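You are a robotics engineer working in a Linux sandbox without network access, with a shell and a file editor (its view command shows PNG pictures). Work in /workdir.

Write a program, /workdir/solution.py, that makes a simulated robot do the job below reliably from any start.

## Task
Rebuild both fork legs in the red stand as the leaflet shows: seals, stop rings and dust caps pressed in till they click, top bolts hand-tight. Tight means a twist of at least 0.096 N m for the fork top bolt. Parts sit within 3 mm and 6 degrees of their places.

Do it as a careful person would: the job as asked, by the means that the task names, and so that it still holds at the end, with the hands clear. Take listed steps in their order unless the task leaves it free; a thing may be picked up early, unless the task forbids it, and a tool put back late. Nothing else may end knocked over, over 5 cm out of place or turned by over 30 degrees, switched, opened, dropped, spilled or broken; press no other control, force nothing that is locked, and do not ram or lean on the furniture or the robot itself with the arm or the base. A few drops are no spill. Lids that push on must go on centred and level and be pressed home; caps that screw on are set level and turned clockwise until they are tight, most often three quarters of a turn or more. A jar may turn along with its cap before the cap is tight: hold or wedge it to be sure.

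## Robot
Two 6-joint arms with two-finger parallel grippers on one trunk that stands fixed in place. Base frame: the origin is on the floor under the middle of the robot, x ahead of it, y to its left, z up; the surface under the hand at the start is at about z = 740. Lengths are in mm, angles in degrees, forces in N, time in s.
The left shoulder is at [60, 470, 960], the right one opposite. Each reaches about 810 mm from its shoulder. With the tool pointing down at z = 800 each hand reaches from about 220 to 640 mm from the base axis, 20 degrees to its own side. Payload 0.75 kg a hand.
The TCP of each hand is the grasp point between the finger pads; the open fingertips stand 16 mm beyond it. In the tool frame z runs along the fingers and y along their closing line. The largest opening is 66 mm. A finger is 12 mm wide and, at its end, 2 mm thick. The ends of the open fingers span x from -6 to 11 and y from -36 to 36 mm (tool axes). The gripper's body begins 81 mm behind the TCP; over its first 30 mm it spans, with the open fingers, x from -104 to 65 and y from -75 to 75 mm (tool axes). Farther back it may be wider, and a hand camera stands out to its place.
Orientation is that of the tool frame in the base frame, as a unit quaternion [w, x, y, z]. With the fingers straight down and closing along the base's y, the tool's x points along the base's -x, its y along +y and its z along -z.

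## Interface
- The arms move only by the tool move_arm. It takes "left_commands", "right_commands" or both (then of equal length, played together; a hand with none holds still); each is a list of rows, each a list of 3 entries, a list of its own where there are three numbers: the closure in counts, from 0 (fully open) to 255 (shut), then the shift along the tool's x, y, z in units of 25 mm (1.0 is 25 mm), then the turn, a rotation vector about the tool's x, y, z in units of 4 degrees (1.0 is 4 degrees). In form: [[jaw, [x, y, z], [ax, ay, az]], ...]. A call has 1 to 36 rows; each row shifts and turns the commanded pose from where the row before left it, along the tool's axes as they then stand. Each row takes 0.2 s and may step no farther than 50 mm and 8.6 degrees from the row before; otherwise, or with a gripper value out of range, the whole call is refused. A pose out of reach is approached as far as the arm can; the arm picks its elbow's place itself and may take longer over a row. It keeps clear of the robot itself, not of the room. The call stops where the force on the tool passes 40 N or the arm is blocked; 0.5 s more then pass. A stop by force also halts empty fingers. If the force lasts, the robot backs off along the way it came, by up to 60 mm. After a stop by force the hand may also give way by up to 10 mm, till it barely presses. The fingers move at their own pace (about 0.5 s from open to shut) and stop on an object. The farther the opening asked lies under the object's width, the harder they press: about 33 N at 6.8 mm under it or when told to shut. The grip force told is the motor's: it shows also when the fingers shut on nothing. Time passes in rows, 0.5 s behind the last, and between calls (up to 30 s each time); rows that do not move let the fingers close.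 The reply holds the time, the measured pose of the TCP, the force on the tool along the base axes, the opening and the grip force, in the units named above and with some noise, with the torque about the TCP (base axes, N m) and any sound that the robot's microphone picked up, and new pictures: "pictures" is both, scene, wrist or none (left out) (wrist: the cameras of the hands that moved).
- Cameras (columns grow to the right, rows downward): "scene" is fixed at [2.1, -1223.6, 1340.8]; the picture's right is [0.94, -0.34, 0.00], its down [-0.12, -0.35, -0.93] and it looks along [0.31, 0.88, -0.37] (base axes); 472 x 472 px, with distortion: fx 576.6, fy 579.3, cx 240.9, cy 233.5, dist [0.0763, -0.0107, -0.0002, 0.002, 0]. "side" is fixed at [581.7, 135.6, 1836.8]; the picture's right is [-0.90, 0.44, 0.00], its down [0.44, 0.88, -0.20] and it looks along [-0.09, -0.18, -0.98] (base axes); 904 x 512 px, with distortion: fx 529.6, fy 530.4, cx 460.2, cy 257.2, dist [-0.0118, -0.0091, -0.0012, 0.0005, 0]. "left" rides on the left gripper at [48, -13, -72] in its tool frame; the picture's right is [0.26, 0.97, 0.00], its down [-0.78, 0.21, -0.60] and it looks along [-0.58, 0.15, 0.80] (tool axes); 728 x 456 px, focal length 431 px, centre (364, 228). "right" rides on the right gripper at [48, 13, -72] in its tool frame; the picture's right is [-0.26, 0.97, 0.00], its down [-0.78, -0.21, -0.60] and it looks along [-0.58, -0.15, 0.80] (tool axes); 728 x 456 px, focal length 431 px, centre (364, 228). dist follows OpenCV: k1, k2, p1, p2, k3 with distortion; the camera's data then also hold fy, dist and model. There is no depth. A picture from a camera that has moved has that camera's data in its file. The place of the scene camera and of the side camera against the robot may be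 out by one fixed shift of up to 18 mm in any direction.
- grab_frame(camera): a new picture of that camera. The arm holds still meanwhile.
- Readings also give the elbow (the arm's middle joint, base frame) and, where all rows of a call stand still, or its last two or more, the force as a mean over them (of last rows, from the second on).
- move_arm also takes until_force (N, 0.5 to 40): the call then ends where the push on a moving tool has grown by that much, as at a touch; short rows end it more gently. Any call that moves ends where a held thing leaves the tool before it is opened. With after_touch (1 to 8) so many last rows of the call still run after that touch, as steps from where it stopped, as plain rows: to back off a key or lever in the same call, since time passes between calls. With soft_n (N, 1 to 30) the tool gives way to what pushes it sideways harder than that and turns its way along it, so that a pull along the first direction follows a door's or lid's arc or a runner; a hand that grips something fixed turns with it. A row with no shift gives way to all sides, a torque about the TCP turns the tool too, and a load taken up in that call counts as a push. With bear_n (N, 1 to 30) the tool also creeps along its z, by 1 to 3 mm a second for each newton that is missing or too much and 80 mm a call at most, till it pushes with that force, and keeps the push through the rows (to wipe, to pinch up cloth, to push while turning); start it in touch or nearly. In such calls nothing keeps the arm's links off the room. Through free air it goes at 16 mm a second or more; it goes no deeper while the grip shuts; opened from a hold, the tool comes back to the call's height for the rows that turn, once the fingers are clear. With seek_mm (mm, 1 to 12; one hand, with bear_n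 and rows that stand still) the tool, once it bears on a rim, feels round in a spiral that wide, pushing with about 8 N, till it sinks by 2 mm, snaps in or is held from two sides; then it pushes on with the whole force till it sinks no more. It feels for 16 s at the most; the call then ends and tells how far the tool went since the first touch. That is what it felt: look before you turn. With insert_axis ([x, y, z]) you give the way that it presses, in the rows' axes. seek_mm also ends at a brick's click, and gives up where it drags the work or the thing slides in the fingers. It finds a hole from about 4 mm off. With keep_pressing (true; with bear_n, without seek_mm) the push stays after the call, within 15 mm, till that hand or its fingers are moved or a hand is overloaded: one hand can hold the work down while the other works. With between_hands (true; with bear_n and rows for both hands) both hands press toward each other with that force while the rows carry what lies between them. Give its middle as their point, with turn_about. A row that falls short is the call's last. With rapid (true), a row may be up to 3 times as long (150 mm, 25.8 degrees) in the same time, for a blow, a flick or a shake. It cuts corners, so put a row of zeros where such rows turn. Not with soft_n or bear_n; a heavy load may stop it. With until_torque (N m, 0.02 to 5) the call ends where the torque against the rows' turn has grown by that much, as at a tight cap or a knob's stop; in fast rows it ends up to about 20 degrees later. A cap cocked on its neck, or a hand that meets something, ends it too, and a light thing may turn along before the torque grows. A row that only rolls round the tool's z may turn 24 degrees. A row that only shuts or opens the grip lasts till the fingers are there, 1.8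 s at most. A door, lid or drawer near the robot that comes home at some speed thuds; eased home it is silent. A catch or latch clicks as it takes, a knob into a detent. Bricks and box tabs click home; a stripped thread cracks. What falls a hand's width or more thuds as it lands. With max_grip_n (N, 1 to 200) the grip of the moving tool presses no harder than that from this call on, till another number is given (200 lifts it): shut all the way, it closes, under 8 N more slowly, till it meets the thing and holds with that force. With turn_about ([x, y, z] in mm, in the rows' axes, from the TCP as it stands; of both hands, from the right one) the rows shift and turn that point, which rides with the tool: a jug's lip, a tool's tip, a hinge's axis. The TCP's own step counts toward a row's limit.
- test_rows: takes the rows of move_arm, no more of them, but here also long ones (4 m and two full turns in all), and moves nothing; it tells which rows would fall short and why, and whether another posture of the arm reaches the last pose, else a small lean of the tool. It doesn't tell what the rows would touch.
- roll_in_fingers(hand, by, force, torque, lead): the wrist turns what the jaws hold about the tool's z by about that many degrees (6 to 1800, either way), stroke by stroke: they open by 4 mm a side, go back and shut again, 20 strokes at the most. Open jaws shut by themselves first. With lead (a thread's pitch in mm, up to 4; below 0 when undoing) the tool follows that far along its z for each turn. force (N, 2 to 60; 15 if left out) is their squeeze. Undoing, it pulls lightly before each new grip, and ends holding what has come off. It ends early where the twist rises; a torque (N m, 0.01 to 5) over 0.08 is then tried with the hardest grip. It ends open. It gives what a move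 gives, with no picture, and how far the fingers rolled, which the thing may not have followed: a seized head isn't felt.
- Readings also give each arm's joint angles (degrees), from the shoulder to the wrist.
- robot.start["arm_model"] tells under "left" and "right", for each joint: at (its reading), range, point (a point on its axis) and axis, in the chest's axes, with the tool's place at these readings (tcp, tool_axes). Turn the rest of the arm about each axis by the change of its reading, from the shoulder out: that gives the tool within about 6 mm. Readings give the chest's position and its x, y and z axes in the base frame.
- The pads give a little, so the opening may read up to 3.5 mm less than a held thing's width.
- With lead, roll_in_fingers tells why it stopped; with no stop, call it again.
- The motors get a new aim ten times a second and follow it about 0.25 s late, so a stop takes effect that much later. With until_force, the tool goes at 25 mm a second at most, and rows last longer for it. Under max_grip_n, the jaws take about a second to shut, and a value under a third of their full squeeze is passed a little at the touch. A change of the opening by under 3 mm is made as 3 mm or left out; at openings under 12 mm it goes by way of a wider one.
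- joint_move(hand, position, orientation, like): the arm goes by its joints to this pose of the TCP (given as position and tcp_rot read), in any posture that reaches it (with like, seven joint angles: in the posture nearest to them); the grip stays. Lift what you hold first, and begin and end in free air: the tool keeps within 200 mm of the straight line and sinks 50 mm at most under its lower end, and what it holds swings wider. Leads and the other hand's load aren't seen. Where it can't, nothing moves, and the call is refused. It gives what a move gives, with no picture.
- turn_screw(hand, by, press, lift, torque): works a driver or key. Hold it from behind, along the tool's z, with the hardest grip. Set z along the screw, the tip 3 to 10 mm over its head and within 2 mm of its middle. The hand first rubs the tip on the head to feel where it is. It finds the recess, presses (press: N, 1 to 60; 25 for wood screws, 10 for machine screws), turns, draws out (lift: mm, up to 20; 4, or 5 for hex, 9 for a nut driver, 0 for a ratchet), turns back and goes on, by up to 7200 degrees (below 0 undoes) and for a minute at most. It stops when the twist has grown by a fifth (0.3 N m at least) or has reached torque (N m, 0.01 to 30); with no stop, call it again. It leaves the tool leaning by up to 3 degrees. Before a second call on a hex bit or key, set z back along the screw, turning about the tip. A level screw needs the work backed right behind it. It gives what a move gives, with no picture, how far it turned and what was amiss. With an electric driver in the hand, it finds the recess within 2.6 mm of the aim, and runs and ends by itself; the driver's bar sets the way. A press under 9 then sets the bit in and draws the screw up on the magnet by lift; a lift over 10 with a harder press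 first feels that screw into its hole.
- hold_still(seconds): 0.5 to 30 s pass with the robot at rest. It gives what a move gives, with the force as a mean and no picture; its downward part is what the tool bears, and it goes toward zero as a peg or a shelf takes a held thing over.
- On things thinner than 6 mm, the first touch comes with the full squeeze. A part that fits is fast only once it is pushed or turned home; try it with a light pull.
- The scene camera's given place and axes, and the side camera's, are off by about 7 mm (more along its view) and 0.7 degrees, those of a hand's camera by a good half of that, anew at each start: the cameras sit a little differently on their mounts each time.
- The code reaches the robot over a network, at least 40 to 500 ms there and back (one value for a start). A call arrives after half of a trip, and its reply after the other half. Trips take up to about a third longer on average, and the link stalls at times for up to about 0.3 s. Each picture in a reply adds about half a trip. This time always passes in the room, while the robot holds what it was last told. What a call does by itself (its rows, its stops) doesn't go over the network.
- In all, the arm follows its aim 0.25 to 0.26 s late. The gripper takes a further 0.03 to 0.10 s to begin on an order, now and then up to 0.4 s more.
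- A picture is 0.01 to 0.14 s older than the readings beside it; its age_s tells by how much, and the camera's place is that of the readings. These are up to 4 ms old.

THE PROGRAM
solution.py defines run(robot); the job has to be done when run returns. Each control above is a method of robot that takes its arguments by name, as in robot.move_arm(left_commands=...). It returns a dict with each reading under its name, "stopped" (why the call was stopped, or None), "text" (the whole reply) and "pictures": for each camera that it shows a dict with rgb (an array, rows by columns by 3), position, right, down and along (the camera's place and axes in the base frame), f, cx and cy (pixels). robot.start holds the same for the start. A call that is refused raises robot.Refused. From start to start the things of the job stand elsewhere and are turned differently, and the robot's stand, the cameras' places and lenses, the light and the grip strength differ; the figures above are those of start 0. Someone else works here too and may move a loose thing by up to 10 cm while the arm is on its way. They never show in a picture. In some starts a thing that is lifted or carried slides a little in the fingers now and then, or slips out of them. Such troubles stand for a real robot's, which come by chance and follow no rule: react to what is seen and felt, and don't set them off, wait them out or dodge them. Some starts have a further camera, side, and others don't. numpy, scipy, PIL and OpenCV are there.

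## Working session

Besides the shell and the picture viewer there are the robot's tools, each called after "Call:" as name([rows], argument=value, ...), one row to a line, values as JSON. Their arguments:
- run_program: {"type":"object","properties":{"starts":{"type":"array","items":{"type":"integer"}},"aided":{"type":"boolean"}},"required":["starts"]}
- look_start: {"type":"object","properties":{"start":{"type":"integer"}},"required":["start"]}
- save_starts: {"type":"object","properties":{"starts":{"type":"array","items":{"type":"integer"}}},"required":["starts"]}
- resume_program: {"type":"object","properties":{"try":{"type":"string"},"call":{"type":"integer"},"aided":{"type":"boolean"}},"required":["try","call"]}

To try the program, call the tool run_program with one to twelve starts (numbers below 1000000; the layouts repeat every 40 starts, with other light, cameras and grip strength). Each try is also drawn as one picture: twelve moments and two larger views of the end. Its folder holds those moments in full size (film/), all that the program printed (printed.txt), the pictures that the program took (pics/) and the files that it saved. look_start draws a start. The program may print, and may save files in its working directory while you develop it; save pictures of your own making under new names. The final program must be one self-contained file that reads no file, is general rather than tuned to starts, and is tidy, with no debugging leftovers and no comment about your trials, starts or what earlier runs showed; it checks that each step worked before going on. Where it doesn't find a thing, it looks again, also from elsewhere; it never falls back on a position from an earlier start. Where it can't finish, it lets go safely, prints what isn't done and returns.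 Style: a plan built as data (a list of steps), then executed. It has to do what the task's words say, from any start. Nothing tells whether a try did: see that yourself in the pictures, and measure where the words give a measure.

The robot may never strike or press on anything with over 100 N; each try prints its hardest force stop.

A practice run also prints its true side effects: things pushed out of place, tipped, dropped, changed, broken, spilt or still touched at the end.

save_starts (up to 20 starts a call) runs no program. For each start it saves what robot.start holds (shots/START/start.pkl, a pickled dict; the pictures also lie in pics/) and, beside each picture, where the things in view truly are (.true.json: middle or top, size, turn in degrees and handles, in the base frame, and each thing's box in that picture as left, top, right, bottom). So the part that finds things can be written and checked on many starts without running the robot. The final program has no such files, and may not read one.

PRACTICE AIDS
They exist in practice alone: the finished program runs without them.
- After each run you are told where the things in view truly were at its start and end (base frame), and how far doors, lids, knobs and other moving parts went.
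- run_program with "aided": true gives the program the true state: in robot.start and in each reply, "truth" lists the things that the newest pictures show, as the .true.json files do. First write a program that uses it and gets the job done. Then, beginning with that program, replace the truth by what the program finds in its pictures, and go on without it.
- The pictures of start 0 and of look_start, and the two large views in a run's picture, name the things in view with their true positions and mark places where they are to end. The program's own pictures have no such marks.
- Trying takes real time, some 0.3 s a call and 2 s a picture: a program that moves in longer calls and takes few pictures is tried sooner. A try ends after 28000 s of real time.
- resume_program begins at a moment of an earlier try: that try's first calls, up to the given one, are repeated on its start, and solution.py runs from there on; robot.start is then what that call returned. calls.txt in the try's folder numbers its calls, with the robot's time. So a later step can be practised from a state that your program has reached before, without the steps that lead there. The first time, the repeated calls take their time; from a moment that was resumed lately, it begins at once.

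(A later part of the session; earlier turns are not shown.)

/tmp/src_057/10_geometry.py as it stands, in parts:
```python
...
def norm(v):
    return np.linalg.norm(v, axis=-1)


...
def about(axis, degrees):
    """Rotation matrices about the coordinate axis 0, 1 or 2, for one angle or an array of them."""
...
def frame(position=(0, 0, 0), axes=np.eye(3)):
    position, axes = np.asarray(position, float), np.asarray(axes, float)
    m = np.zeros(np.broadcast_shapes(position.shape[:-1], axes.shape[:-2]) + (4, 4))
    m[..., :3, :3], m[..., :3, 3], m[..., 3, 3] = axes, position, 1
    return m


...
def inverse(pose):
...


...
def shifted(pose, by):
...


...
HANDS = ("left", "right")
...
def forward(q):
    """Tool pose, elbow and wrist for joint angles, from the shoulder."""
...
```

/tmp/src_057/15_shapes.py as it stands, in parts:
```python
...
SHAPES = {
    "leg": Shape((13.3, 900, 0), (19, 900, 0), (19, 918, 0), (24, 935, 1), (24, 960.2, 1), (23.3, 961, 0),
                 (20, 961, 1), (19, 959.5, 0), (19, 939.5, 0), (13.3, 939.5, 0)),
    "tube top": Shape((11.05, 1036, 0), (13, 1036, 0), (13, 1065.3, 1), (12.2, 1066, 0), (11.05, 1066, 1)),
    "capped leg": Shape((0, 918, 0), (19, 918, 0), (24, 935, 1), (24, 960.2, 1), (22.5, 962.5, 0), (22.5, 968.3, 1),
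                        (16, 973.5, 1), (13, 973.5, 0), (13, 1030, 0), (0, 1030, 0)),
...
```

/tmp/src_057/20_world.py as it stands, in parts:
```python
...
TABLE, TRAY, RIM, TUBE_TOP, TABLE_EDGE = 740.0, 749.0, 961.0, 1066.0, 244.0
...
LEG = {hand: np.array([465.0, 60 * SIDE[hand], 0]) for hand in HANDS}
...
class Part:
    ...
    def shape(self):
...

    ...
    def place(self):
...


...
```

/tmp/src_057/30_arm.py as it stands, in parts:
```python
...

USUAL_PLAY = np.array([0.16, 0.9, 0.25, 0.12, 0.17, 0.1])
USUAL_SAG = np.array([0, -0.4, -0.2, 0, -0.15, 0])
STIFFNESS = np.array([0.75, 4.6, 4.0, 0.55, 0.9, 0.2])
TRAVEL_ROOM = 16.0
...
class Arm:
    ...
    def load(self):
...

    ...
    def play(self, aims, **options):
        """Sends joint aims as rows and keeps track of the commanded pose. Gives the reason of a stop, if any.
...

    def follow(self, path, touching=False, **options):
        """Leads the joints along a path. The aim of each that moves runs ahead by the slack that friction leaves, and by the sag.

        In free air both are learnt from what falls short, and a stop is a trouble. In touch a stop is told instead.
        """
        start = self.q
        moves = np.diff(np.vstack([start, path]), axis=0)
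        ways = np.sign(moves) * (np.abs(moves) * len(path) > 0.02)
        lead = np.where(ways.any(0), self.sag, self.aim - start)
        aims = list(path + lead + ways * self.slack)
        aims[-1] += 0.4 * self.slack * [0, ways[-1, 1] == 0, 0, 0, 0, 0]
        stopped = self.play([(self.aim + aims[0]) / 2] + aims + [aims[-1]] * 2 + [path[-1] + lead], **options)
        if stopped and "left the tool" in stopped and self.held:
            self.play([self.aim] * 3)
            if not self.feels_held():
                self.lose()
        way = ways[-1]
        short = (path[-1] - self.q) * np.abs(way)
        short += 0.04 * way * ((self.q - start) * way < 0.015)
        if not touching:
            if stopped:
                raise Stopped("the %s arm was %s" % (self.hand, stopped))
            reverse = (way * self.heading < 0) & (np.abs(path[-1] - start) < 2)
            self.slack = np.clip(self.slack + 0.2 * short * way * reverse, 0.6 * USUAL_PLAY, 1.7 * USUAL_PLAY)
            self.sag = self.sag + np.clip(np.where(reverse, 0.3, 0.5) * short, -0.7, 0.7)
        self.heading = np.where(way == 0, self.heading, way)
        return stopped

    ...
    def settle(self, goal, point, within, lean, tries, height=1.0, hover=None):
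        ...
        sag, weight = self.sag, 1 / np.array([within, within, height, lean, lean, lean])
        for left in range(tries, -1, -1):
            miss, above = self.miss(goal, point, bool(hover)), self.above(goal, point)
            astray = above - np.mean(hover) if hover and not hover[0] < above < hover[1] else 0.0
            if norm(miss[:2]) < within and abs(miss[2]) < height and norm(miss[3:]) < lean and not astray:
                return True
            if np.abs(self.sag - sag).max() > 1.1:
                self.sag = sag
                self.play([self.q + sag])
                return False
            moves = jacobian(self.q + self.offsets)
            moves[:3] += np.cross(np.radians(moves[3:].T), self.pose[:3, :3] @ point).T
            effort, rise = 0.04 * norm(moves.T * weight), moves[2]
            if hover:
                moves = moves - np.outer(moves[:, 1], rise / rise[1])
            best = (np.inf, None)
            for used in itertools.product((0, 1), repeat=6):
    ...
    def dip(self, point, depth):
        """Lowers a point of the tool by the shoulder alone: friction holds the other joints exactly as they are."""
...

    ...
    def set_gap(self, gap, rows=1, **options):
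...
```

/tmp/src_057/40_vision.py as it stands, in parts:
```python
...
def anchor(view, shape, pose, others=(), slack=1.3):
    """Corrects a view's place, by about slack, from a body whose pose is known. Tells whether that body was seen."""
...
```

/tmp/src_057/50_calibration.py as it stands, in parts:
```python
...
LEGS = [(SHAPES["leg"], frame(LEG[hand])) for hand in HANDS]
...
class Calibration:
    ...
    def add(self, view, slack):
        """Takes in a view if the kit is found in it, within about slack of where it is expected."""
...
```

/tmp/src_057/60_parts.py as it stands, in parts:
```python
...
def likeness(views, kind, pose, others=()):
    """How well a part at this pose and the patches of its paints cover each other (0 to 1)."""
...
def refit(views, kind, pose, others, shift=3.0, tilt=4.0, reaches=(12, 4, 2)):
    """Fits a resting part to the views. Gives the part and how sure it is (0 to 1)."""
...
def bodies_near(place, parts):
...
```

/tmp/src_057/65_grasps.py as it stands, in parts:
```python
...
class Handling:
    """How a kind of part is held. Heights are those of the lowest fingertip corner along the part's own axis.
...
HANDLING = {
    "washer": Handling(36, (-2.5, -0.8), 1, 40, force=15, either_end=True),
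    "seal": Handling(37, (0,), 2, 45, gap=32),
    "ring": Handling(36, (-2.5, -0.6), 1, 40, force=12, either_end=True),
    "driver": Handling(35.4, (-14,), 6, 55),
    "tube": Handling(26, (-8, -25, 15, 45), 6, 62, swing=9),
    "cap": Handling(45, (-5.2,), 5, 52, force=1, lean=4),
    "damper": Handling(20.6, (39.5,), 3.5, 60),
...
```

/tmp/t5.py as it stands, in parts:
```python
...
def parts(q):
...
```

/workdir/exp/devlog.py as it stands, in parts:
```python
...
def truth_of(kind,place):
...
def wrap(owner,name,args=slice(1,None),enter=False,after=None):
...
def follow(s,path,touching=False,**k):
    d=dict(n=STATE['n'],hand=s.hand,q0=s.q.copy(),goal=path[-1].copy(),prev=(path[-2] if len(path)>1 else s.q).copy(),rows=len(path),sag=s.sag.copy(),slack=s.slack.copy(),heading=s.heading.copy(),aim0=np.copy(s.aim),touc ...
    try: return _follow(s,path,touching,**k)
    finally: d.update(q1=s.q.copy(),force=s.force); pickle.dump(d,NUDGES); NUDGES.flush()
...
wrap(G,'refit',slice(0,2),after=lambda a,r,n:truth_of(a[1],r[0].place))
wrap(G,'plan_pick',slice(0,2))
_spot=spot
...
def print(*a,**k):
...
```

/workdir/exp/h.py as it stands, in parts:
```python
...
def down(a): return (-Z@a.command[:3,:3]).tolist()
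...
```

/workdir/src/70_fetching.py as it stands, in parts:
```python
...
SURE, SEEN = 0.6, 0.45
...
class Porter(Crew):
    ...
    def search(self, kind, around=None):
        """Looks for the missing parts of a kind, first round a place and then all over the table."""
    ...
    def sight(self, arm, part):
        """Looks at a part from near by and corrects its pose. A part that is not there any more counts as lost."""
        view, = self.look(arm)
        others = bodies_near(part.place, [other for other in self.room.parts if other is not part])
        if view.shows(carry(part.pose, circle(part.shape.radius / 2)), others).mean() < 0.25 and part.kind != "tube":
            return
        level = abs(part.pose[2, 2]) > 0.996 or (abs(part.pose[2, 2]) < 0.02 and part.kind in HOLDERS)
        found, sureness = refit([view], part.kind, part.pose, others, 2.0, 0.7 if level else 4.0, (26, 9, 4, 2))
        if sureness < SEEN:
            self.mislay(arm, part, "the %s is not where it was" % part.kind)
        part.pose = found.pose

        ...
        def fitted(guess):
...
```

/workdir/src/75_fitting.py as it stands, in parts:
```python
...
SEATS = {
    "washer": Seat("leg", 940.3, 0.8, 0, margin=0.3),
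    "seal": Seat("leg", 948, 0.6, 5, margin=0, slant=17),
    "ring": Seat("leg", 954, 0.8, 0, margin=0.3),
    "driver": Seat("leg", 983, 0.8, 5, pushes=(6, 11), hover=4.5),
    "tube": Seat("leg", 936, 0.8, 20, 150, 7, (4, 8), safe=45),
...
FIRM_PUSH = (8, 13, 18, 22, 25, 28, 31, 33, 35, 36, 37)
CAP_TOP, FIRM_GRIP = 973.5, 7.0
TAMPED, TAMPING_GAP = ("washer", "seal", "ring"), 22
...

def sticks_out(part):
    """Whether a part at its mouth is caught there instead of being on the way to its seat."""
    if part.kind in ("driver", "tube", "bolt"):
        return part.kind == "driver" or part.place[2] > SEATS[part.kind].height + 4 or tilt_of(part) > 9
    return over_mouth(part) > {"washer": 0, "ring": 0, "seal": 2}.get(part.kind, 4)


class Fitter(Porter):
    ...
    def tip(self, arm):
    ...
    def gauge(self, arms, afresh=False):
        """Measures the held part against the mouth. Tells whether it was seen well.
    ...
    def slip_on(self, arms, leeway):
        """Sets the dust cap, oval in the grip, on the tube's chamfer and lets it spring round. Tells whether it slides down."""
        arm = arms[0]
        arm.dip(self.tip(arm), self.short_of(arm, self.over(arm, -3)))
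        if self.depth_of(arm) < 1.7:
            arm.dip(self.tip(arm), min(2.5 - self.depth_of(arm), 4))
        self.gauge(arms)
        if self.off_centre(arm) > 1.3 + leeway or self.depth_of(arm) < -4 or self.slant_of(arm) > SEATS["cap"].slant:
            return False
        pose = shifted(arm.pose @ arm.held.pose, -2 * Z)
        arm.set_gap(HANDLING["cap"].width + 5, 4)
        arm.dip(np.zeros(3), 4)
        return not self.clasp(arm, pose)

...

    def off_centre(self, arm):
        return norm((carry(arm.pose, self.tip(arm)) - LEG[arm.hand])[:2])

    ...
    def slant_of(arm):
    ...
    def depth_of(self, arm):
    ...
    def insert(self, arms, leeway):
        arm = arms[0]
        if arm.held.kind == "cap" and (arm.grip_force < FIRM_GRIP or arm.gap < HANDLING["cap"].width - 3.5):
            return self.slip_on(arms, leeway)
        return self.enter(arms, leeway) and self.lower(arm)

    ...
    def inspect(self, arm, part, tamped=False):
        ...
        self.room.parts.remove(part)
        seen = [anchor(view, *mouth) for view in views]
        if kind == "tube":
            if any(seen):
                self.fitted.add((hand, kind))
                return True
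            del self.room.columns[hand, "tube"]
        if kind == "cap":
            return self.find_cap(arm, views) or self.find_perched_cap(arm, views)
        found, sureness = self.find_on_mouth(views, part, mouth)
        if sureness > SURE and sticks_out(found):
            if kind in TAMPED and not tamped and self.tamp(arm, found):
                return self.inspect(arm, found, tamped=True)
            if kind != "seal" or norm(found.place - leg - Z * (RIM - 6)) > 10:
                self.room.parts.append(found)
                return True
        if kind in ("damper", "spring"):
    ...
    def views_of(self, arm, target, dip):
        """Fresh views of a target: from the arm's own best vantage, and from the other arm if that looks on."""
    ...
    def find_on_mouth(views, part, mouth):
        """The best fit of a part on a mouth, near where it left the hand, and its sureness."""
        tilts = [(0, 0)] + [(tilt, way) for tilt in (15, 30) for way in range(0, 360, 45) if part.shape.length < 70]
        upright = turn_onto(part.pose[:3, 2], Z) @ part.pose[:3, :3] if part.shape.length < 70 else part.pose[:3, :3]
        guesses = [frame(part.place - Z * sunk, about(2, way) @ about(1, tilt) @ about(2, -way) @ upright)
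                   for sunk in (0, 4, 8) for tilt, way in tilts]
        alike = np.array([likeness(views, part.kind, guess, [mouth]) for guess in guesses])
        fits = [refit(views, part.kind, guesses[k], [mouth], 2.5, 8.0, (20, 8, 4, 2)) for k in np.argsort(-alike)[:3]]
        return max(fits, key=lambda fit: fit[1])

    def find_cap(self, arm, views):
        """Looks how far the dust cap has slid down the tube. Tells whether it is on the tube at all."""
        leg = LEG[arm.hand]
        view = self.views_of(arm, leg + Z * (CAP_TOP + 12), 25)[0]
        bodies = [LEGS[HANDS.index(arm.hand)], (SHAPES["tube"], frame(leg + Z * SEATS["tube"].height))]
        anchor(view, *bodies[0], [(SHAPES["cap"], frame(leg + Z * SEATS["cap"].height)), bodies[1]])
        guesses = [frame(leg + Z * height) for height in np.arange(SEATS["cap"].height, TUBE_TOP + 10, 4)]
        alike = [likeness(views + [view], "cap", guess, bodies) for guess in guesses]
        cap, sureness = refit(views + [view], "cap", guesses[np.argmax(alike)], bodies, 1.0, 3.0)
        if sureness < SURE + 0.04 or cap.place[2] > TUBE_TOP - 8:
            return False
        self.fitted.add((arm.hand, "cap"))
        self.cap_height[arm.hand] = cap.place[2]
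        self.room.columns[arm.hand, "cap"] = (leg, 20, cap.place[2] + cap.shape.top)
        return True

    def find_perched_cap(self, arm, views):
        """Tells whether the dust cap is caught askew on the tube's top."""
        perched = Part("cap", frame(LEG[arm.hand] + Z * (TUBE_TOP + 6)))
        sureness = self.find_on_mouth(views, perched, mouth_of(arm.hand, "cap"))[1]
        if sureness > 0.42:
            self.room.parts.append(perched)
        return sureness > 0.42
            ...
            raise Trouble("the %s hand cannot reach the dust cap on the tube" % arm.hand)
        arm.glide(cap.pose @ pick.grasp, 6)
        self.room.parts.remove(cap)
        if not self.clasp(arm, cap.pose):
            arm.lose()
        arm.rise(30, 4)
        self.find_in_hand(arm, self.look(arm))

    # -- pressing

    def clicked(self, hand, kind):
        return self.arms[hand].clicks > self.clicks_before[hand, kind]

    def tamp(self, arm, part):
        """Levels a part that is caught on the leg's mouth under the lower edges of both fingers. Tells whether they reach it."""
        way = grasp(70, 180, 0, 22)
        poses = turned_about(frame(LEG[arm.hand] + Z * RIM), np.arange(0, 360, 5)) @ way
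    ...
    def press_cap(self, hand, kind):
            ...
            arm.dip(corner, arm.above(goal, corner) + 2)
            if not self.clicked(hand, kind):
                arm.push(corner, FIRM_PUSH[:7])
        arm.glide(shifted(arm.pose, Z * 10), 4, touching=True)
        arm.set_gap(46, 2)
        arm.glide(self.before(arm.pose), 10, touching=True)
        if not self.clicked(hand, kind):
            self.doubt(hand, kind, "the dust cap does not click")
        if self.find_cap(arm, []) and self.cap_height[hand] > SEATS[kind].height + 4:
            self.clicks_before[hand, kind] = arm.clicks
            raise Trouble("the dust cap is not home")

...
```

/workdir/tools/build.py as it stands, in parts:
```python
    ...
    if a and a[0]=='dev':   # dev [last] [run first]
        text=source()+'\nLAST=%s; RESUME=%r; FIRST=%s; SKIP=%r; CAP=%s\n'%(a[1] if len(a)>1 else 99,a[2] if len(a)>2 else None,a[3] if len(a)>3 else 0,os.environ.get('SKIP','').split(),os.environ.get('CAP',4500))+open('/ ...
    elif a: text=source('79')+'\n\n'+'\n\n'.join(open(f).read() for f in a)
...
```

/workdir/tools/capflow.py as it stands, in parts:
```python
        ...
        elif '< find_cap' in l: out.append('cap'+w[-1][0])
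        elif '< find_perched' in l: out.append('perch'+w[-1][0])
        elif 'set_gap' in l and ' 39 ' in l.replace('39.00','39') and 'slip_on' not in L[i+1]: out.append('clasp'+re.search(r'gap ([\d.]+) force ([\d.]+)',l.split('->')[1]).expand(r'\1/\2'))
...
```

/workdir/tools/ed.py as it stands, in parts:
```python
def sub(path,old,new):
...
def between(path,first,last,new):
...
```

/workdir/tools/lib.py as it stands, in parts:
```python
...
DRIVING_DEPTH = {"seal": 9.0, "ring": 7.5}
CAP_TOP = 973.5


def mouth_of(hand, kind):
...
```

```bash
cd /workdir/tools; cat > band2.py <<'E'
from dev import *
import glob
rows={j:[] for j in range(6)}; names=[]
for d in sorted(glob.glob('/workdir/runs/05[1-8]*/nudges.pkl')):
    R=[]
    with open(d,'rb') as f:
        while True:
            try: R.append(pickle.load(f))
            except Exception: break
    for hand in ('left','right'):
        names.append(d.split('/')[-2]+hand[0]); H=[r for r in R if r['hand']==hand]
        for j in range(6):
            last=None
            for k,r in enumerate(H):
                way=np.sign((r['goal']-r['prev'])[j]); mv=(r['q1']-r['q0'])[j]
                if r['rows']>12 or np.abs(r['q1']-r['q0']).max()>15: last=None
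                if abs((r['goal']-r['prev'])[j])*r['rows']<.05 or mv*way<.08: continue
                if r['touching']: continue
                lead=r['goal'][j]+r['sag'][j]+way*r['slack'][j]-r['q1'][j]
                if last and last[0]!=way and last[2]==r['held'] and k-last[3]<4:
                    p,e,w=forward(r['q1']); 
                    rows[j].append(((lead-last[1])*way/2,norm(e[:2]),norm(w[:2]),norm(p[:2,3]),r['held']=='tube',len(names)-1,r['rows'],last[4],r['slack'][j]))
                last=(way,lead,r['held'],k,r['rows'])
for j in range(6):
    a=np.array(rows[j],float); print('joint',j,len(a),'median %.2f'%np.median(a[:,0]),'mad %.2f'%np.median(np.abs(a[:,0]-np.median(a[:,0]))),'used %.2f'%np.median(a[:,8]))
    if j in(1,2):
        x=(.6*a[:,2]+.4*a[:,3])-(a[:,1] if j==2 else 0)
        for lo,hi in zip(np.percentile(x,[0,20,40,60,80]),np.percentile(x,[20,40,60,80,100])):
            m=(x>=lo)&(x<=hi)&(a[:,4]==0); t=(x>=lo)&(x<=hi)&(a[:,4]==1)
            print('   %3.0f-%3.0f'%(lo,hi),np.percentile(a[m,0],[10,25,50,75,90]).round(2),m.sum(),'tube',np.median(a[t,0]).round(2) if t.any() else '',t.sum(),' both short: %.2f'%np.median(a[m&(a[:,6]<2)&(a[:,7]<2),0]))
        if j==1:
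            res=a[:,0]/(0.25+.00173*x); per=[(np.median(res[a[:,5]==k]),np.std(res[a[:,5]==k])) for k in np.unique(a[:,5]) if (a[:,5]==k).sum()>8]
            print('   per arm',np.sort([p[0] for p in per]).round(2),'within',np.median([p[1] for p in per]).round(2))
E
OMP_NUM_THREADS=1 timeout 300 python3 band2.py 2>&1 | grep -v -i warn
```

```text
joint 0 378 median 0.14 mad 0.03 used 0.16
joint 1 345 median 1.08 mad 0.10 used 1.10
   204-448 [0.77 0.83 0.93 1.05 1.09] 69 tube  0  both short: 0.93
   448-484 [0.92 0.98 1.05 1.1  1.21] 69 tube  0  both short: 0.94
   484-512 [0.88 1.   1.06 1.13 1.19] 65 tube 0.8 4  both short: 1.04
   512-569 [0.99 1.06 1.13 1.22 1.28] 68 tube 1.27 1  both short: 1.09
   569-609 [1.08 1.16 1.22 1.29 1.35] 67 tube 1.37 2  both short: 1.16
   per arm [0.95 0.95 0.96 0.98 0.98 0.98 0.99 1.   1.03 1.04] within 0.1
joint 2 687 median 0.28 mad 0.08 used 0.31
    77-221 [0.2  0.27 0.32 0.43 0.5 ] 138 tube  0  both short: 0.29
   221-306 [0.1  0.17 0.27 0.36 0.47] 137 tube  0  both short: 0.23
   306-336 [0.1  0.18 0.25 0.37 0.46] 136 tube 1.21 1  both short: 0.20
   336-357 [0.07 0.19 0.26 0.34 0.42] 136 tube 2.74 1  both short: 0.21
   357-375 [0.09 0.2  0.27 0.36 0.42] 130 tube 0.26 8  both short: 0.26
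joint 3 1547 median 0.04 mad 0.09 used 0.14
joint 4 1351 median 0.10 mad 0.07 used 0.17
joint 5 552 median 0.03 mad 0.11 used 0.11
```

```bash
cd /workdir; cat src/60_parts.py; sed -n 1,200p src/55_looking.py
```

```text
# ---------------------------------------------------------------------------------------------------- finding parts

DARK, PALE, GOLD, BLUE = range(4)
TRAY_COLOUR, WOOD_COLOUR = np.array([0.865, 1.0, 0.985]), np.array([0.99, 0.9, 0.74])
# A part's main paint and, for parts of two paints, the other one with the height under which it shows.
COATS = {"washer": (GOLD,), "seal": (DARK,), "ring": (PALE,), "driver": (BLUE,), "tube": (PALE, GOLD, -111),
         "cap": (DARK,), "damper": (PALE,), "spring": (DARK,), "spacer": (PALE,), "bolt": (GOLD, PALE, -1.2)}
OUTLINES = dict(SHAPES, ring=Shape((16.2, -1.4, 0), (18.6, -1.4, 0), (18.6, 0.6, 0), (16.2, 0.6, 0)))
LYING_SLOPE = {"tube": 0, "damper": 2.7, "spring": 0, "spacer": 0, "bolt": -13, "driver": 3.9}
OVERTURNING = ("driver", "cap", "bolt")
MAP_CELL = 1.5


def ramp(value, zero, one):
    return np.clip((value - zero) / (one - zero), 0, 1)


def light_in(view):
    """The light's colour and strength as tray and table show them, if the view shows enough of these."""
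    cells = floor_cells((260, -500), (610, 500))
    cells[:, 2] = floor_at(cells[:, :2])
    cells = cells[view.shows(cells, STAND + LEGS, 3)]
    if len(cells) <= 30:
        return None
    return np.median(sample(view.rgb, view.project(cells)) / np.where(cells[:, 2:] == TRAY, TRAY_COLOUR, WOOD_COLOUR), 0)


def paints_of(view):
    """How dark, pale, golden and blue each pixel is, in the light that its camera has seen from high up."""
    if view.paints is None:
        light, here = view.arm.light, light_in(view)
        if here is not None:
            light = light * np.clip(here.mean() / light.mean(), 0.85, 1.1)
        r, g, b = cv2.split(cv2.GaussianBlur((view.rgb / (255 * light)).astype(np.float32), (0, 0), 0.6))
        value, warmth, green = (r + g + b) / 3, (r - b) / (r + b + 0.1), (g - r) / (g + r + 0.1)
        grey = ramp(np.abs(warmth + 0.01), 0.13, 0.08)
        view.paints = packed(np.dstack([
            ramp(value, 0.62, 0.5) * ramp(np.abs(warmth + 0.03), 0.16, 0.1),
            ramp(value, 0.5, 0.62) * grey * np.maximum(ramp(green, 0.055, 0.03), ramp(value, 1.3, 1.5)),
            np.maximum(ramp(warmth, 0.22, 0.3), ramp(g - b, 0.27, 0.37)) * ramp(green, -0.3, -0.22),
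            ramp(warmth, -0.18, -0.28)]), np.uint8)
    return view.paints


def likeness(views, kind, pose, others=()):
    """How well a part at this pose and the patches of its paints cover each other (0 to 1)."""
    shape, (paint, *lower) = OUTLINES[kind], COATS[kind]
    count = np.arange(900)
    around = np.sqrt(count * 0.7548777 % 1)[:, None] * (shape.radius + 4) * about(2, count * 137.50776)[:, :, 0]
    local = around + Z * (shape.bottom - 3 + (shape.length + 6) * (count * 0.5698403 % 1))[:, None]
    points, both, either = carry(pose, local), 0.0, 1e-6
    for view in views:
        clear = view.shows(points, others, 1.5)
        if clear.mean() > 0.08:
            eye = carry(inverse(pose), view.camera[:3, 3])
            heights = shape.hit(eye, local[clear] + 400 * unit(local[clear] - eye))
            seen, inside = sample(paints_of(view), view.project(points[clear])), np.isfinite(heights)
            right = np.where(heights < lower[1], seen[:, lower[0]], seen[:, paint]) if lower else seen[:, paint]
            weight = 1 / norm(eye)
            both += weight * right[inside].sum()
            either += weight * (inside.sum() + seen[~inside, paint].sum())
    return both / either


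def attitudes(kind):
    """The poses in which a part can rest on a level floor at the origin."""
    shape, poses = SHAPES[kind], []
    if shape.length < 70:
        poses.append(frame(-Z * shape.bottom))
        if kind in OVERTURNING:
            poses.append(frame(Z * shape.top, about(0, 180)))
    if kind in LYING_SLOPE:
        step = np.clip(700 / shape.length, 4, 22.5)
        yaws = np.arange(0, 180 if HANDLING[kind].either_end else 360, step)
        poses += list(frame(Z * 0.9 * shape.radius, about(2, yaws) @ about(1, 90 - LYING_SLOPE[kind])))
    return poses


def footprint(kind, pose):
    """A pattern that answers to a part's main paint as seen from above, with none of that paint round it."""
    shape, (_, *lower) = OUTLINES[kind], COATS[kind]
    reach = np.abs(pose[:2, 2]) * shape.length / 2 + shape.radius + 6
    grid = np.stack(np.meshgrid(*[MAP_CELL * np.arange(-int(r / MAP_CELL), int(r / MAP_CELL) + 1) for r in reach], [-50],
                                indexing="ij"), -1)[:, :, 0]
    heights = shape.hit(carry(inverse(pose), Z * 1e4), carry(inverse(pose), grid.reshape(-1, 3))).reshape(grid.shape[:2])
    inside = (heights >= (lower[1] if lower else -np.inf)).astype(np.float32)
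    around = cv2.dilate(inside, cv2.getStructuringElement(cv2.MORPH_ELLIPSE, (7, 7))) - inside
    return inside / (inside.sum() + 1e-6) - 0.8 * around / (around.sum() + 1e-6)


def rough_places(views, kind, low, high):
    """Poses at which the pictures, laid onto the floor, show a patch like the part."""
    poses, total, count = attitudes(kind), 0.0, 0.05
    for view in views:
        points, values, seen = floor_picture(view, paints_of(view)[..., COATS[kind][0]], low, high, MAP_CELL,
                                             min(pose[2, 3] for pose in poses) + 2 * (kind == "bolt"))
        way = view.camera[:3, 3] - points
        weight = seen * ramp(unit(way)[..., 2], 0.3, 0.8) * (300 / np.maximum(norm(way), 200)) ** 2
        total, count = total + weight * values, count + weight
    scores = np.array([cv2.filter2D((total / count).astype(np.float32), -1, footprint(kind, pose)) for pose in poses])
    best = scores.max(0) * open_floor(points)
    peaks = np.argwhere((best == cv2.dilate(best, np.ones((15, 15)))) & (best > 0.2))
    for i, j in peaks[np.argsort(-best[tuple(peaks.T)])][:10]:
        window = np.s_[max(i - 6, 0):i + 7, max(j - 6, 0):j + 7]
        spots = points[window].reshape(-1, 3)[scores[(slice(None),) + window].reshape(len(poses), -1).argmax(1)]
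        yield [shifted(pose, np.r_[spot[:2], floor_at(spot[:2])]) for pose, spot in zip(poses, spots)]


def over_the_edge(kind, pose):
    """The pose itself and, near the tray's front or back edge, the poses of a part that hangs over it."""
    poses = [pose]
    for edge, side in ((TRAY_LOW[0], -1), (TRAY_HIGH[0], 1)):
        if abs(pose[0, 3] - edge) < SHAPES[kind].radius + 8 and SHAPES[kind].length < 70:
            middle = np.r_[pose[:2, 3], pose[2, 3] - floor_at(pose[:2, 3]) + TABLE + 5]
            poses += [frame(middle, about(1, side * tilt) @ pose[:3, :3]) for tilt in (16, 30)]
    return poses


def best_views(views, pose, others, count=3):
    """The nearest few views that show a place."""
    points = pose[:3, 3] + circle(14, 3, 8)
    worth = np.array([view.shows(points, others).mean() / norm(view.camera[:3, 3] - pose[:3, 3]) for view in views])
    return [views[k] for k in np.argsort(-worth)[:count] if worth[k] > 1 / 900]


def refit(views, kind, pose, others, shift=3.0, tilt=4.0, reaches=(12, 4, 2)):
    """Fits a resting part to the views. Gives the part and how sure it is (0 to 1)."""
    shape = SHAPES[kind]
    spin = 25 if kind == "bolt" else 0.01
    lean = np.full(2, tilt * min(1.0, 40 / shape.length))
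    spread = np.r_[np.maximum(shift * norm(pose[:2, :3].T), 0.6 + tilt / 4), lean, spin]
    pose, share, count = fit_body(views, shape, pose, spread, pivot=pose, others=others, reaches=reaches)
    return Part(kind, pose), (0.65 * likeness(views, kind, pose, others) + 0.35 * share) * (count > 15)


def taken(place, known):
    """Whether a known part lies at a place, as seen from above."""
    for part in known:
        along = np.clip((place - part.place) @ part.pose[:3, 2], part.shape.bottom, part.shape.top)
        if norm((carry(part.pose, Z * along) - place)[:2]) < part.shape.radius + 2:
            return True
    return False


def bodies_near(place, parts):
    return STAND + LEGS + [(part.shape, part.pose) for part in parts if norm(part.place - place) < 100 + part.shape.top]


def spot(views, kind, low, high, known):
    """The parts of a kind that the views may show between two corners, but for the known ones, each with its sureness."""
    found = []
    for poses in rough_places(views, kind, low, high):
        if taken(poses[0][:3, 3], known):
            continue
        others = bodies_near(poses[0][:3, 3], known)
        near = best_views(views, poses[0], others)
        poses = [variant for pose in poses for variant in over_the_edge(kind, pose)]
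        alike = np.array([likeness(near, kind, pose, others) + 0.03 * (pose[2, 2] > 0.5) for pose in poses])
        fits = [refit(near, kind, poses[k], others) for k in np.argsort(-alike)[:4] if alike[k] > max(0.3, alike.max() - 0.15)]
        fits = [(part, sureness) for part, sureness in fits if part.place[0] > TABLE_EDGE + 4]
        found += sorted(fits, key=lambda fit: -fit[1] - 0.06 * (fit[0].pose[2, 2] > 0.5))[:1]
    return found
# ---------------------------------------------------------------------------------------------------- looking

PARKED = np.array([0.0, -25, 95, 0, 75, 0])
KIT_GUESS = np.array([60.0, -20, 0])
AIMING_PIXEL = np.array([0.0, -0.24, 1])
VIEW_AXES = leaning(*np.array(list(itertools.product(range(0, 360, 12), range(4, 100, 8), range(0, 360, 45)))).T)
# Near views that teach an arm its errors where it will work: (x, y, z) on its own side, distance, dip.
NEAR_VIEWS = (((465, 60, 950), 140, 45), ((330, 135, 760), 170, 50), ((465, 60, 950), 230, 60),
              ((540, 110, 760), 200, 45), ((465, 60, 950), 170, 20))


def past_the_legs(eyes, points):
    """For each eye and point, whether the line between them clears both legs."""
    way = eyes[:, None] - points
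    clear = np.ones(way.shape[:2], bool)
    for leg in LEG.values():
        reach = np.clip((RIM - points[:, 2]) / np.maximum(way[..., 2], 1), 0, 1)
        t = np.clip(((leg - points)[:, :2] * way[..., :2]).sum(-1) / ((way[..., :2] ** 2).sum(-1) + 1), 0, reach)
        clear &= norm((points + t[..., None] * way - leg)[..., :2]) > 42
    return clear


def open_floor(points):
    """Whether a part could lie at each point: on the table, neither in the stand nor under the leaflet."""
    x, y = points[..., 0], points[..., 1]
    return (x > TABLE_EDGE) & (y < 492) & ((np.abs(x - 455) > 60) | (np.abs(y) > 80)) & ((x < 632) | (y > -50) | (y < -700))


def floor_cells(low, high):
    """Places on the table where a part could lie, on a grid."""
    cells = np.stack(np.meshgrid(np.arange(low[0], high[0] + 1, 20), np.arange(low[1], high[1] + 1, 20), [755]), -1)
    cells = cells.reshape(-1, 3).astype(float)
    return cells[open_floor(cells) & ((np.abs(cells[:, 0] - 465) > 55) | (np.abs(cells[:, 1]) > 100))]


class Crew:
    """Both arms with their cameras."""

    def __init__(self, robot):
        self.robot, self.room = robot, Room()
        self.arms = {hand: Arm(robot, hand, self.room) for hand in HANDS}
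        self.calibrations, self.outlook, self.surveyed = {}, {}, set()
        for hand, other in zip(HANDS, HANDS[::-1]):
            self.arms[hand].other = self.arms[other]
            self.calibrations[hand] = Calibration(self.arms[hand], KIT_GUESS)
        self.room.put_robot(-KIT_GUESS)
        for hand, arm in self.arms.items():
            self.outlook[hand] = cv2.erode(View(arm, robot.start["pictures"][hand]).open_mask(), np.ones((61, 61)),
                                           borderValue=0)

    def look(self, *arms):
        reply = arms[0].send(pictures="wrist", **{arm.hand + "_commands": [[arm.jaw, [0] * 3, [0] * 3]] for arm in arms})
        return [View(arm, reply["pictures"][arm.hand]) for arm in arms]

    def unanchor(self, arm):
        """Forgets the corrections that held only for the place where the arm has worked last."""
        self.calibrations[arm.hand].restart()

    def park(self, arm):
        self.unanchor(arm)
        if np.abs(arm.q - PARKED).max() > 8:
            arm.travel(PARKED)

    def covers(self, arm, cameras, points):
        """For each camera pose and point, whether a part there would be seen whole and near enough."""
        seen = carry(inverse(cameras), points)
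        pixels = [364, 228] + 431 * seen[..., :2] / np.maximum(seen[..., 2:], 1)
        steep = unit(cameras[:, None, :3, 3] - points)[..., 2] > 0.6
        return ((sample(self.outlook[arm.hand], pixels) > 0.5) & steep & (norm(seen) < 460)
                & past_the_legs(cameras[:, :3, 3], points))

    def vantages(self, arm, target, distances, dip, judge=None, room=20.0):
        """A few postures, the best first, from which the arm's camera looks down on a target. judge(q, cameras) adds costs."""
        axes = VIEW_AXES @ arm.mount[:3, :3]
        sight, given = axes @ unit(AIMING_PIXEL), []
        for distance in distances:
            cameras = frame(target - distance * sight, axes)
            q = arm.joints_for(cameras @ inverse(arm.mount))
            cost = (0.3 * posture_cost(q) + ((np.degrees(np.arcsin(-sight[:, 2])) - dip) / 10) ** 2
                    + np.abs(q - arm.q).sum(1) / 400 + arm.dislike(q) + np.where(q[:, 2] < 48, np.inf, 0))
            ways = np.argsort(cost)[:min(400, np.isfinite(cost).sum())]
            if judge and len(ways):
                ways = ways[np.argsort(cost[ways] + judge(q[ways], cameras[ways]))]
            for some in np.array_split(ways, 8):
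                for posture in q[some[arm.clearance(q[some]) > room]] if len(some) else ():
                    if len(given) < 3 and all(np.abs(posture - other).max() > 25 for other in given):
                        given.append(posture)
                        yield posture

    def face(self, arm, *arguments, **options):
        """Takes the empty hand to a vantage. Tells whether there is one."""
        arm.jaw = 0
        return arm.travel_to_any(self.vantages(arm, *arguments, **options))

    def sameness(self, arm, q):
        """A cost for postures like those from which the arm has seen the kit already."""
        known = [view.q for view in self.calibrations[arm.hand].views] or [PARKED]
        return -np.minimum(np.abs(q[:, None] - np.array(known))[..., 3:].sum(-1).min(1) / 50, 2.5)

    def sweep(self, arm, cells, distance=320.0):
        """Gives one view after another till all the cells have been seen."""
        while len(cells) > 2:
            crowd = (norm(cells[:, None] - cells) < 110).sum(1)
            target = cells[crowd.argmax()]
            if self.face(arm, target, [distance], 72, lambda q, cameras: self.sameness(arm, q)
                         - 9 * self.covers(arm, cameras, cells).sum(1) / crowd.max(), room=35):
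                view, = self.look(arm)
                yield view
                cells = cells[~self.covers(arm, view.camera[None], cells)[0]]
            cells = cells[norm(cells - target) > 45]

    def find_kit(self, arm):
        """Looks from high up till the kit is found, and tells the other arm, too, where it stands."""
        calibration = self.calibrations[arm.hand]
        for x, y, dip in ((450, 60, 65), (400, 150, 60), (500, 0, 55), (400, -50, 55), (520, 180, 65)):
            if (self.face(arm, np.array([x, y * SIDE[arm.hand], 760]), [440], dip, room=55)
                    and calibration.add(self.look(arm)[0], 40 if self.surveyed else 160)):
                if arm.other.hand not in self.surveyed:
                    self.calibrations[arm.other.hand] = Calibration(arm.other, -calibration.x[6:9])
                self.room.put_robot(calibration.x[6:9])
                return
        raise Trouble("the %s hand's camera does not find the tray" % arm.hand)

    def survey(self, arm):
        """Looks over the arm's half of the table and learns the arm's errors on the way. Gives the views."""
        calibration, side, views = self.calibrations[arm.hand], SIDE[arm.hand], []
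        self.park(arm.other)
        self.unanchor(arm)
        self.find_kit(arm)
        for view in self.sweep(arm, floor_cells((260, -40), (660, 500)) * [1, side, 1]):
            views.append(view)
            calibration.add(view, 15)
        for target, distance, dip in NEAR_VIEWS:
            if self.face(arm, np.multiply(target, [1, side, 1]), [distance], dip, lambda q, _: self.sameness(arm, q), 30):
                calibration.add(self.look(arm)[0], 5)
        if len(calibration.views) < 5 or not calibration.refine():
            raise Trouble("the %s hand's views of the tray do not agree" % arm.hand)
        for view in views:
            view.camera = calibration.camera(calibration.x, view)
        arm.light = np.median([light for light in map(light_in, views) if light is not None] or [arm.light], 0)
        self.surveyed.add(arm.hand)
        return views
```

```bash
cd /workdir; cat > /tmp/p3.py <<'E'
import sys; sys.path.insert(0,'/workdir/tools')
from ed import *
F='/workdir/src/75_fitting.py'
between(F,'''        if self.depth_of(arm) < 1.7:''','''    def off_centre(self, arm):''','''        if self.depth_of(arm) < 1.0:
            arm.dip(self.tip(arm), min(4 - 2 * self.depth_of(arm), 8))
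        self.gauge(arms)
        if self.off_centre(arm) > 1.3 + leeway or self.depth_of(arm) < -1.5 - 3 * leeway or self.slant_of(arm) > 8:
            return False
        pose = shifted(arm.pose @ arm.held.pose, -2 * Z)
        arm.set_gap(HANDLING["cap"].width + 5, 4)
        arm.dip(np.zeros(3), 4)
        self.clasp(arm)
        held = inverse(arm.pose) @ pose
        arm.held.pose = shifted(held, held[:3, 3] * [0, -1, 0])
        return not keeps_round(arm)

    @staticmethod
    def clasp(arm):
        arm.set_gap(HANDLING["cap"].width - 6, 3, max_grip_n=200)

    def grip(self, arm, part):
        super().grip(arm, part)
        if part.kind == "cap" and part.place[2] > RIM:
            self.clasp(arm)

''')
sub(F,'''        """Sets the dust cap, oval in the grip, on the tube's chamfer and lets it spring round. Tells whether it slides down."""''',
'''        """Sets the dust cap, oval in the grip, on the tube's chamfer and lets it spring round, so that it slides down.

        If it stays there and is level, it is taken anew. Tells whether it has left the hand.
        """''')
sub(F,'''        if arm.held.kind == "cap" and (arm.grip_force < FIRM_GRIP or arm.gap < HANDLING["cap"].width - 3.5):''','''        if arm.held.kind == "cap" and not keeps_round(arm):''')
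sub(F,'''CAP_TOP, FIRM_GRIP = 973.5, 7.0''','''CAP_TOP = 973.5''')
sub(F,'''def sticks_out(part):''','''def keeps_round(arm):
    """Whether the dust cap is held firmly at its full width, as it is when it has been taken on the tube."""
    return arm.grip_force > 14 and arm.gap > HANDLING["cap"].width - 2.4


def best_fit(views, kind, guesses, others):
    """The best fit of a part from the likeliest of some poses, and its sureness."""
    alike = np.array([likeness(views, kind, guess, others) for guess in guesses])
    fits = [refit(views, kind, guesses[k], others, 2.5, 8.0, (20, 8, 4, 2)) for k in np.argsort(-alike)[:3]]
    return max(fits, key=lambda fit: fit[1])


def sticks_out(part):''')
sub(F,'''        alike = np.array([likeness(views, part.kind, guess, [mouth]) for guess in guesses])
        fits = [refit(views, part.kind, guesses[k], [mouth], 2.5, 8.0, (20, 8, 4, 2)) for k in np.argsort(-alike)[:3]]
        return max(fits, key=lambda fit: fit[1])
''','''        return best_fit(views, part.kind, guesses, [mouth])
''')
between(F,'''    def find_cap(self, arm, views):''','''    # -- pressing''','''    def find_cap(self, arm, views):
        """Looks how far the dust cap has slid down the tube. Tells whether it is on the tube or caught askew at its top."""
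        leg = LEG[arm.hand]
        view = self.views_of(arm, leg + Z * (CAP_TOP + 12), 25)[0]
        bodies = [LEGS[HANDS.index(arm.hand)], (SHAPES["tube"], frame(leg + Z * SEATS["tube"].height))]
        anchor(view, *bodies[0], [(SHAPES["cap"], frame(leg + Z * SEATS["cap"].height)), bodies[1]])
        guesses = [frame(leg + Z * height) for height in np.arange(SEATS["cap"].height, TUBE_TOP + 10, 4)]
        alike = [likeness(views + [view], "cap", guess, bodies) for guess in guesses]
        cap, sureness = refit(views + [view], "cap", guesses[np.argmax(alike)], bodies, 1.0, 3.0)
        if sureness > SURE + 0.04 and cap.place[2] < TUBE_TOP - 8:
            self.fitted.add((arm.hand, "cap"))
            self.cap_height[arm.hand] = cap.place[2]
            self.room.columns[arm.hand, "cap"] = (leg, 20, cap.place[2] + cap.shape.top)
            return True
        guesses = [frame(leg + Z * (TUBE_TOP + height) + 0.17 * tilt * about(2, way)[:, 0], about(2, way) @ about(1, tilt))
                   for tilt, height in CAP_PERCHES for way in range(0, 360, 30 if tilt else 360)]
        cap, sureness = best_fit(views + [view], "cap", guesses, bodies)
        if sureness > 0.5:
            self.room.parts.append(cap)
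        return sureness > 0.5

''')
sub(F,'''            return self.find_cap(arm, views) or self.find_perched_cap(arm, views)''','''            return self.find_cap(arm, views)''')
sub(F,'''CAP_TOP = 973.5''','''CAP_TOP = 973.5
# How a dust cap may be caught on the tube: its tilt, and the height of its middle over the tube's top.
CAP_PERCHES = ((0, 8), (0, -4), (7, 1), (14, 5), (23, 4.5), (32, 4))''')
sub(F,'''        if self.find_cap(arm, []) and self.cap_height[hand] > SEATS[kind].height + 4:''','''        if self.find_cap(arm, []) and self.cap_height[hand] > SEATS[kind].height + 4:''')
G='/workdir/src/70_fetching.py'
sub(G,'''        others = bodies_near(part.place, [other for other in self.room.parts if other is not part])
        if view.shows''','''        tubes = [Part("tube", frame(LEG[hand] + Z * (TUBE_TOP - SHAPES["tube"].top))) for hand in HANDS
                 if (hand, "tube") in self.fitted]
        others = bodies_near(part.place, tubes + [other for other in self.room.parts if other is not part])
        if view.shows''')
sub('/workdir/src/65_grasps.py','"cap": Handling(45, (-5.2,), 5, 52','"cap": Handling(45, (-8, -5.2), 5, 52')
A='/workdir/src/30_arm.py'
sub(A,'''USUAL_PLAY = np.array([0.16, 0.9, 0.25, 0.12, 0.17, 0.1])
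USUAL_SAG = np.array([0, -0.4, -0.2, 0, -0.15, 0])
''','''USUAL_PLAY = np.array([0.16, 1.0, 0.25, 0.12, 0.17, 0.1])
USUAL_SAG = np.array([0, -0.45, -0.2, 0, -0.15, 0])
# The lever on the shoulder for which these hold, and how its play and its sag grow with each further mm.
USUAL_LEVER, PLAY_GROWTH, SAG_GROWTH = 445.0, 0.0015, -0.003
''')
between(A,'''    def follow(self, path, touching=False, **options):''','''        aims[-1] += 0.4''','''    def strain(self, q):
        """For rows of joint angles, by how much the lever on each joint is longer than usual, as far as that counts."""
        pose, _, wrist = forward(q)
        lever = 0.6 * norm(wrist[..., :2]) + 0.4 * norm(pose[..., :2, 3]) + 90 * bool(self.held and self.held.kind == "tube")
        return np.multiply.outer(lever - USUAL_LEVER, [0, 1, 0, 0, 0, 0])

    def follow(self, path, touching=False, **options):
        """Leads the joints along a path. The aim of each that moves runs ahead by the slack that friction leaves, and by the sag.

        In free air both are learnt from what falls short, and a stop is a trouble. In touch a stop is told instead.
        """
        start, strain = self.q, self.strain(path)
        moves = np.diff(np.vstack([start, path]), axis=0)
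        ways = np.sign(moves) * (np.abs(moves) * len(path) > 0.02)
        lead = np.where(ways.any(0), self.sag + SAG_GROWTH * strain, self.aim - start)
        aims = list(path + lead + ways * (self.slack + PLAY_GROWTH * strain))
''')
sub(A,"[aims[-1]] * 2 + [path[-1] + lead], **options)","[aims[-1]] * 2 + [path[-1] + lead[-1]], **options)")
sub(A,"self.slack = np.clip(self.slack + 0.2 * short * way * reverse, 0.6 * USUAL_PLAY, 1.7 * USUAL_PLAY)","self.slack = np.clip(self.slack + 0.2 * short * way * reverse, *PLAY_LIMITS)")
sub(A,'''# The lever on the shoulder for''','''PLAY_LIMITS = np.array([[0.1, 0.9, 0.15, 0.07, 0.1, 0.06], [0.27, 1.2, 0.42, 0.2, 0.29, 0.17]])
# The lever on the shoulder for''')
sub(A,"self.play([self.q + sag])","self.play([self.q + sag + SAG_GROWTH * self.strain(self.q)])")
D='/workdir/exp/devlog.py'
sub(D," find_perched_cap","")
sub(D,"sag=s.sag.copy(),slack=s.slack.copy()","sag=s.sag+SAG_GROWTH*s.strain(path[-1]),slack=s.slack+PLAY_GROWTH*s.strain(path[-1])")
sub(D,"wrap(G,'plan_pick',slice(0,2))","wrap(G,'plan_pick',slice(0,2)); wrap(G,'best_fit',slice(0,2),after=lambda a,r,n:truth_of(a[1],r[0].place))")
sub('/workdir/tools/capflow.py',"elif '< find_perched' in l: out.append('perch'+w[-1][0])","elif 'best_fit' in l: m=re.search(r'cap@(\\[.*?\\])\\^(\\[.*?\\]) ([\\d.]+)\\) ?(.*?)( yaw.*)?$',l); out.append('perch(%s t%.0f s%s %s)'%(m[1].replace(' ',''),np.degrees(np.arccos(min(1,eval(m[2])[2]/57.3))),m[3],m[4].replace(' ','').replace('.0','')))")
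E
python3 /tmp/p3.py; grep -n "sag\b\|\.slack\|USUAL_" src/*.py | grep -v "^src/30"; grep -n "USUAL_\|def travel" -A0 src/30_arm.py; cat tools/dryrun.py | head -60
```

```text
3:USUAL_PLAY = np.array([0.16, 1.0, 0.25, 0.12, 0.17, 0.1])
4:USUAL_SAG = np.array([0, -0.45, -0.2, 0, -0.15, 0])
--
7:USUAL_LEVER, PLAY_GROWTH, SAG_GROWTH = 445.0, 0.0015, -0.003
--
50:        self.sag, self.slack, self.heading = USUAL_SAG.copy(), USUAL_PLAY.copy(), np.zeros(6)
--
243:        return np.multiply.outer(lever - USUAL_LEVER, [0, 1, 0, 0, 0, 0])
--
300:    def travel(self, goal):
--
305:        drift = 0.6 * (self.sag - USUAL_SAG)
--
318:    def travel_to_any(self, goals):
"""logic and reach test without vision or physics"""
exec(open('/workdir/tools/fakebot.py').read())
import collections,traceback
KIND={'spring spacer':'spacer','fork oil seal':'seal','fork dust cap':'cap','fork top bolt':'bolt'}
def parts_of(k):
    d=kit(k); P=[Part(kind,holder_pose(kind,h)) for h in HANDS for kind in HOLDERS]+[Part('driver',frame(DRIVER_HOME))]
    for t in truth(k):
        if t['name'] in KIND:
            c=np.array(t['centre'])-d; R=np.eye(3)
            if t['tilt']>50: R=about(2,t['yaw']+(-90 if k==3 else 90))@about(1,t['tilt'])
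            elif t['tilt']>1: R=about(1,-t['tilt']) if c[0]<400 else about(1,t['tilt'])
            P.append(Part(KIND[t['name']],frame(c,R)))
    rng=np.random.default_rng(k)
    for kind in ('cap','bolt','seal','spacer'):
        while sum(p.kind==kind for p in P)<2:
            c=np.array([rng.uniform(320,480),rng.uniform(-460,-110),0]); c[2]=floor_at(c[:2])-SHAPES[kind].bottom
            r=Room(); r.parts=P
            if r.distance(c[None]+Z*25+circle(30))[0:].min()>16 and not any(taken(c+e,P) for e in circle(32)) and abs(abs(c[1])-385)>32: P.append(Part(kind,frame(c)))
    return P
class Dry(FakeBot):
    def move_arm(s,**kw):
        r=super().move_arm(**kw)
        for h in HANDS:
            if s.jaw[h]==255: r[h+'_finger_gap']=s.width[h]
        if s.snap: r['text']='heard: snap'; s.snap=False
        return r
def dry(k,verbose=False):
    d=kit(k); bot=Dry(k); bot.width={h:25.3 for h in HANDS}; bot.snap=False; m=Mechanic(bot); t0=time.time(); g=globals(); notes=[]
    for h in HANDS: m.calibrations[h]=Calibration(m.arms[h],d+[4,0,0])
    m.room.put_robot(-d); m.room.parts=parts_of(k)
    g['anchor']=lambda *a,**k:True; g['fit_together']=lambda v,kn,s,p,*a:p; g['refit']=lambda v,kind,p,*a,**k:(Part(kind,p),.55)
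    View.__init__=lambda s,arm,p:s.__dict__.update(arm=arm,camera=arm.pose@arm.mount)
    m.find_in_hand=lambda *a:True; m.search=lambda *a:None; View.shows=lambda s,p,*a:np.ones(len(p),bool); m.find_cap=lambda *a:True
    grip=m.grip
    def grip2(arm,part): bot.width[arm.hand]=HANDLING[part.kind].width-1; grip(arm,part)
    m.grip=grip2
    def push(s,point,forces): bot.snap=len(forces)>1
    Arm.push=push
    def inspect(arm,part):
        leg=LEG[arm.hand]; kind=part.kind
        if kind=='tube': m.room.columns[arm.hand,'tube']=(leg,13,TUBE_TOP)
        m.views_of(arm,leg+Z*mouth_of(arm.hand,'cap' if kind=='tube' else kind)[0].top,35 if kind in OUT_IN_THE_OPEN else 65)
        if kind in('seal',) and not m.tamp(arm,Part(kind,frame(leg+Z*(mouth_of(arm.hand,kind)[0].top+3),about(0,20)))): notes.append('untamped '+arm.hand[0]+kind)
        if kind=='cap': m.cap_height[arm.hand]=965; m.room.columns[arm.hand,'cap']=(leg,20,CAP_TOP)
        if kind=='bolt': m.room.columns[arm.hand,'tube']=(leg,13,TUBE_TOP+19)
        m.fitted.add((arm.hand,kind)); return True
    m.inspect=inspect; relay=m.make_handy
    def relay2(arm,part,*a):
        r=relay(arm,part,*a)
        if r is not part: notes.append('relay %s to %s'%(part.kind,r.place.round().tolist()))
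        return r
    m.make_handy=relay2; plan=m.plan_strokes; state={}
    def plan2(arm):
        r=plan(arm); bot.width={arm.hand:18.3,arm.other.hand:25.3}; state['z']=1069.; notes.append('strokes %s tilt %.0f roll %s %d..%d'%(arm.hand[0],angle_between(r[1][:3,2],-Z),r[1][2,0]>0,r[2],r[3])); return r
    m.plan_strokes=plan2
    def mb(arm,b): state['z']=max(state['z']-.4,1067.5); return frame(LEG[arm.hand]+Z*state['z'],b[:3,:3])
    m.measure_bolt=mb; watch=m.watch
    def watch2(arm,t):
        r=watch(arm,t)
        if len(r)<2: notes.append('unwatched '+arm.hand[0]+'-'+arm.held.kind)
```

```bash
cd /workdir; CAP=750 SKIP="washer seal ring" python3 tools/build.py dev 4; python3 -m pyflakes solution.py 2>/dev/null | head; cd tools; OMP_NUM_THREADS=1 timeout 200 python3 dryrun.py 22 2>&1 | tail -3 | cut -c1-400
```

```text
22 [150 -50] sim 3016 calls 1138 pics 304 cpu 74 strokes r tilt 61 roll False 63..3; relay seal to [270.0, 110.0, 745.0]; relay cap to [320.0, 200.0, 758.0]; strokes l tilt 67 roll False -24..-54
```

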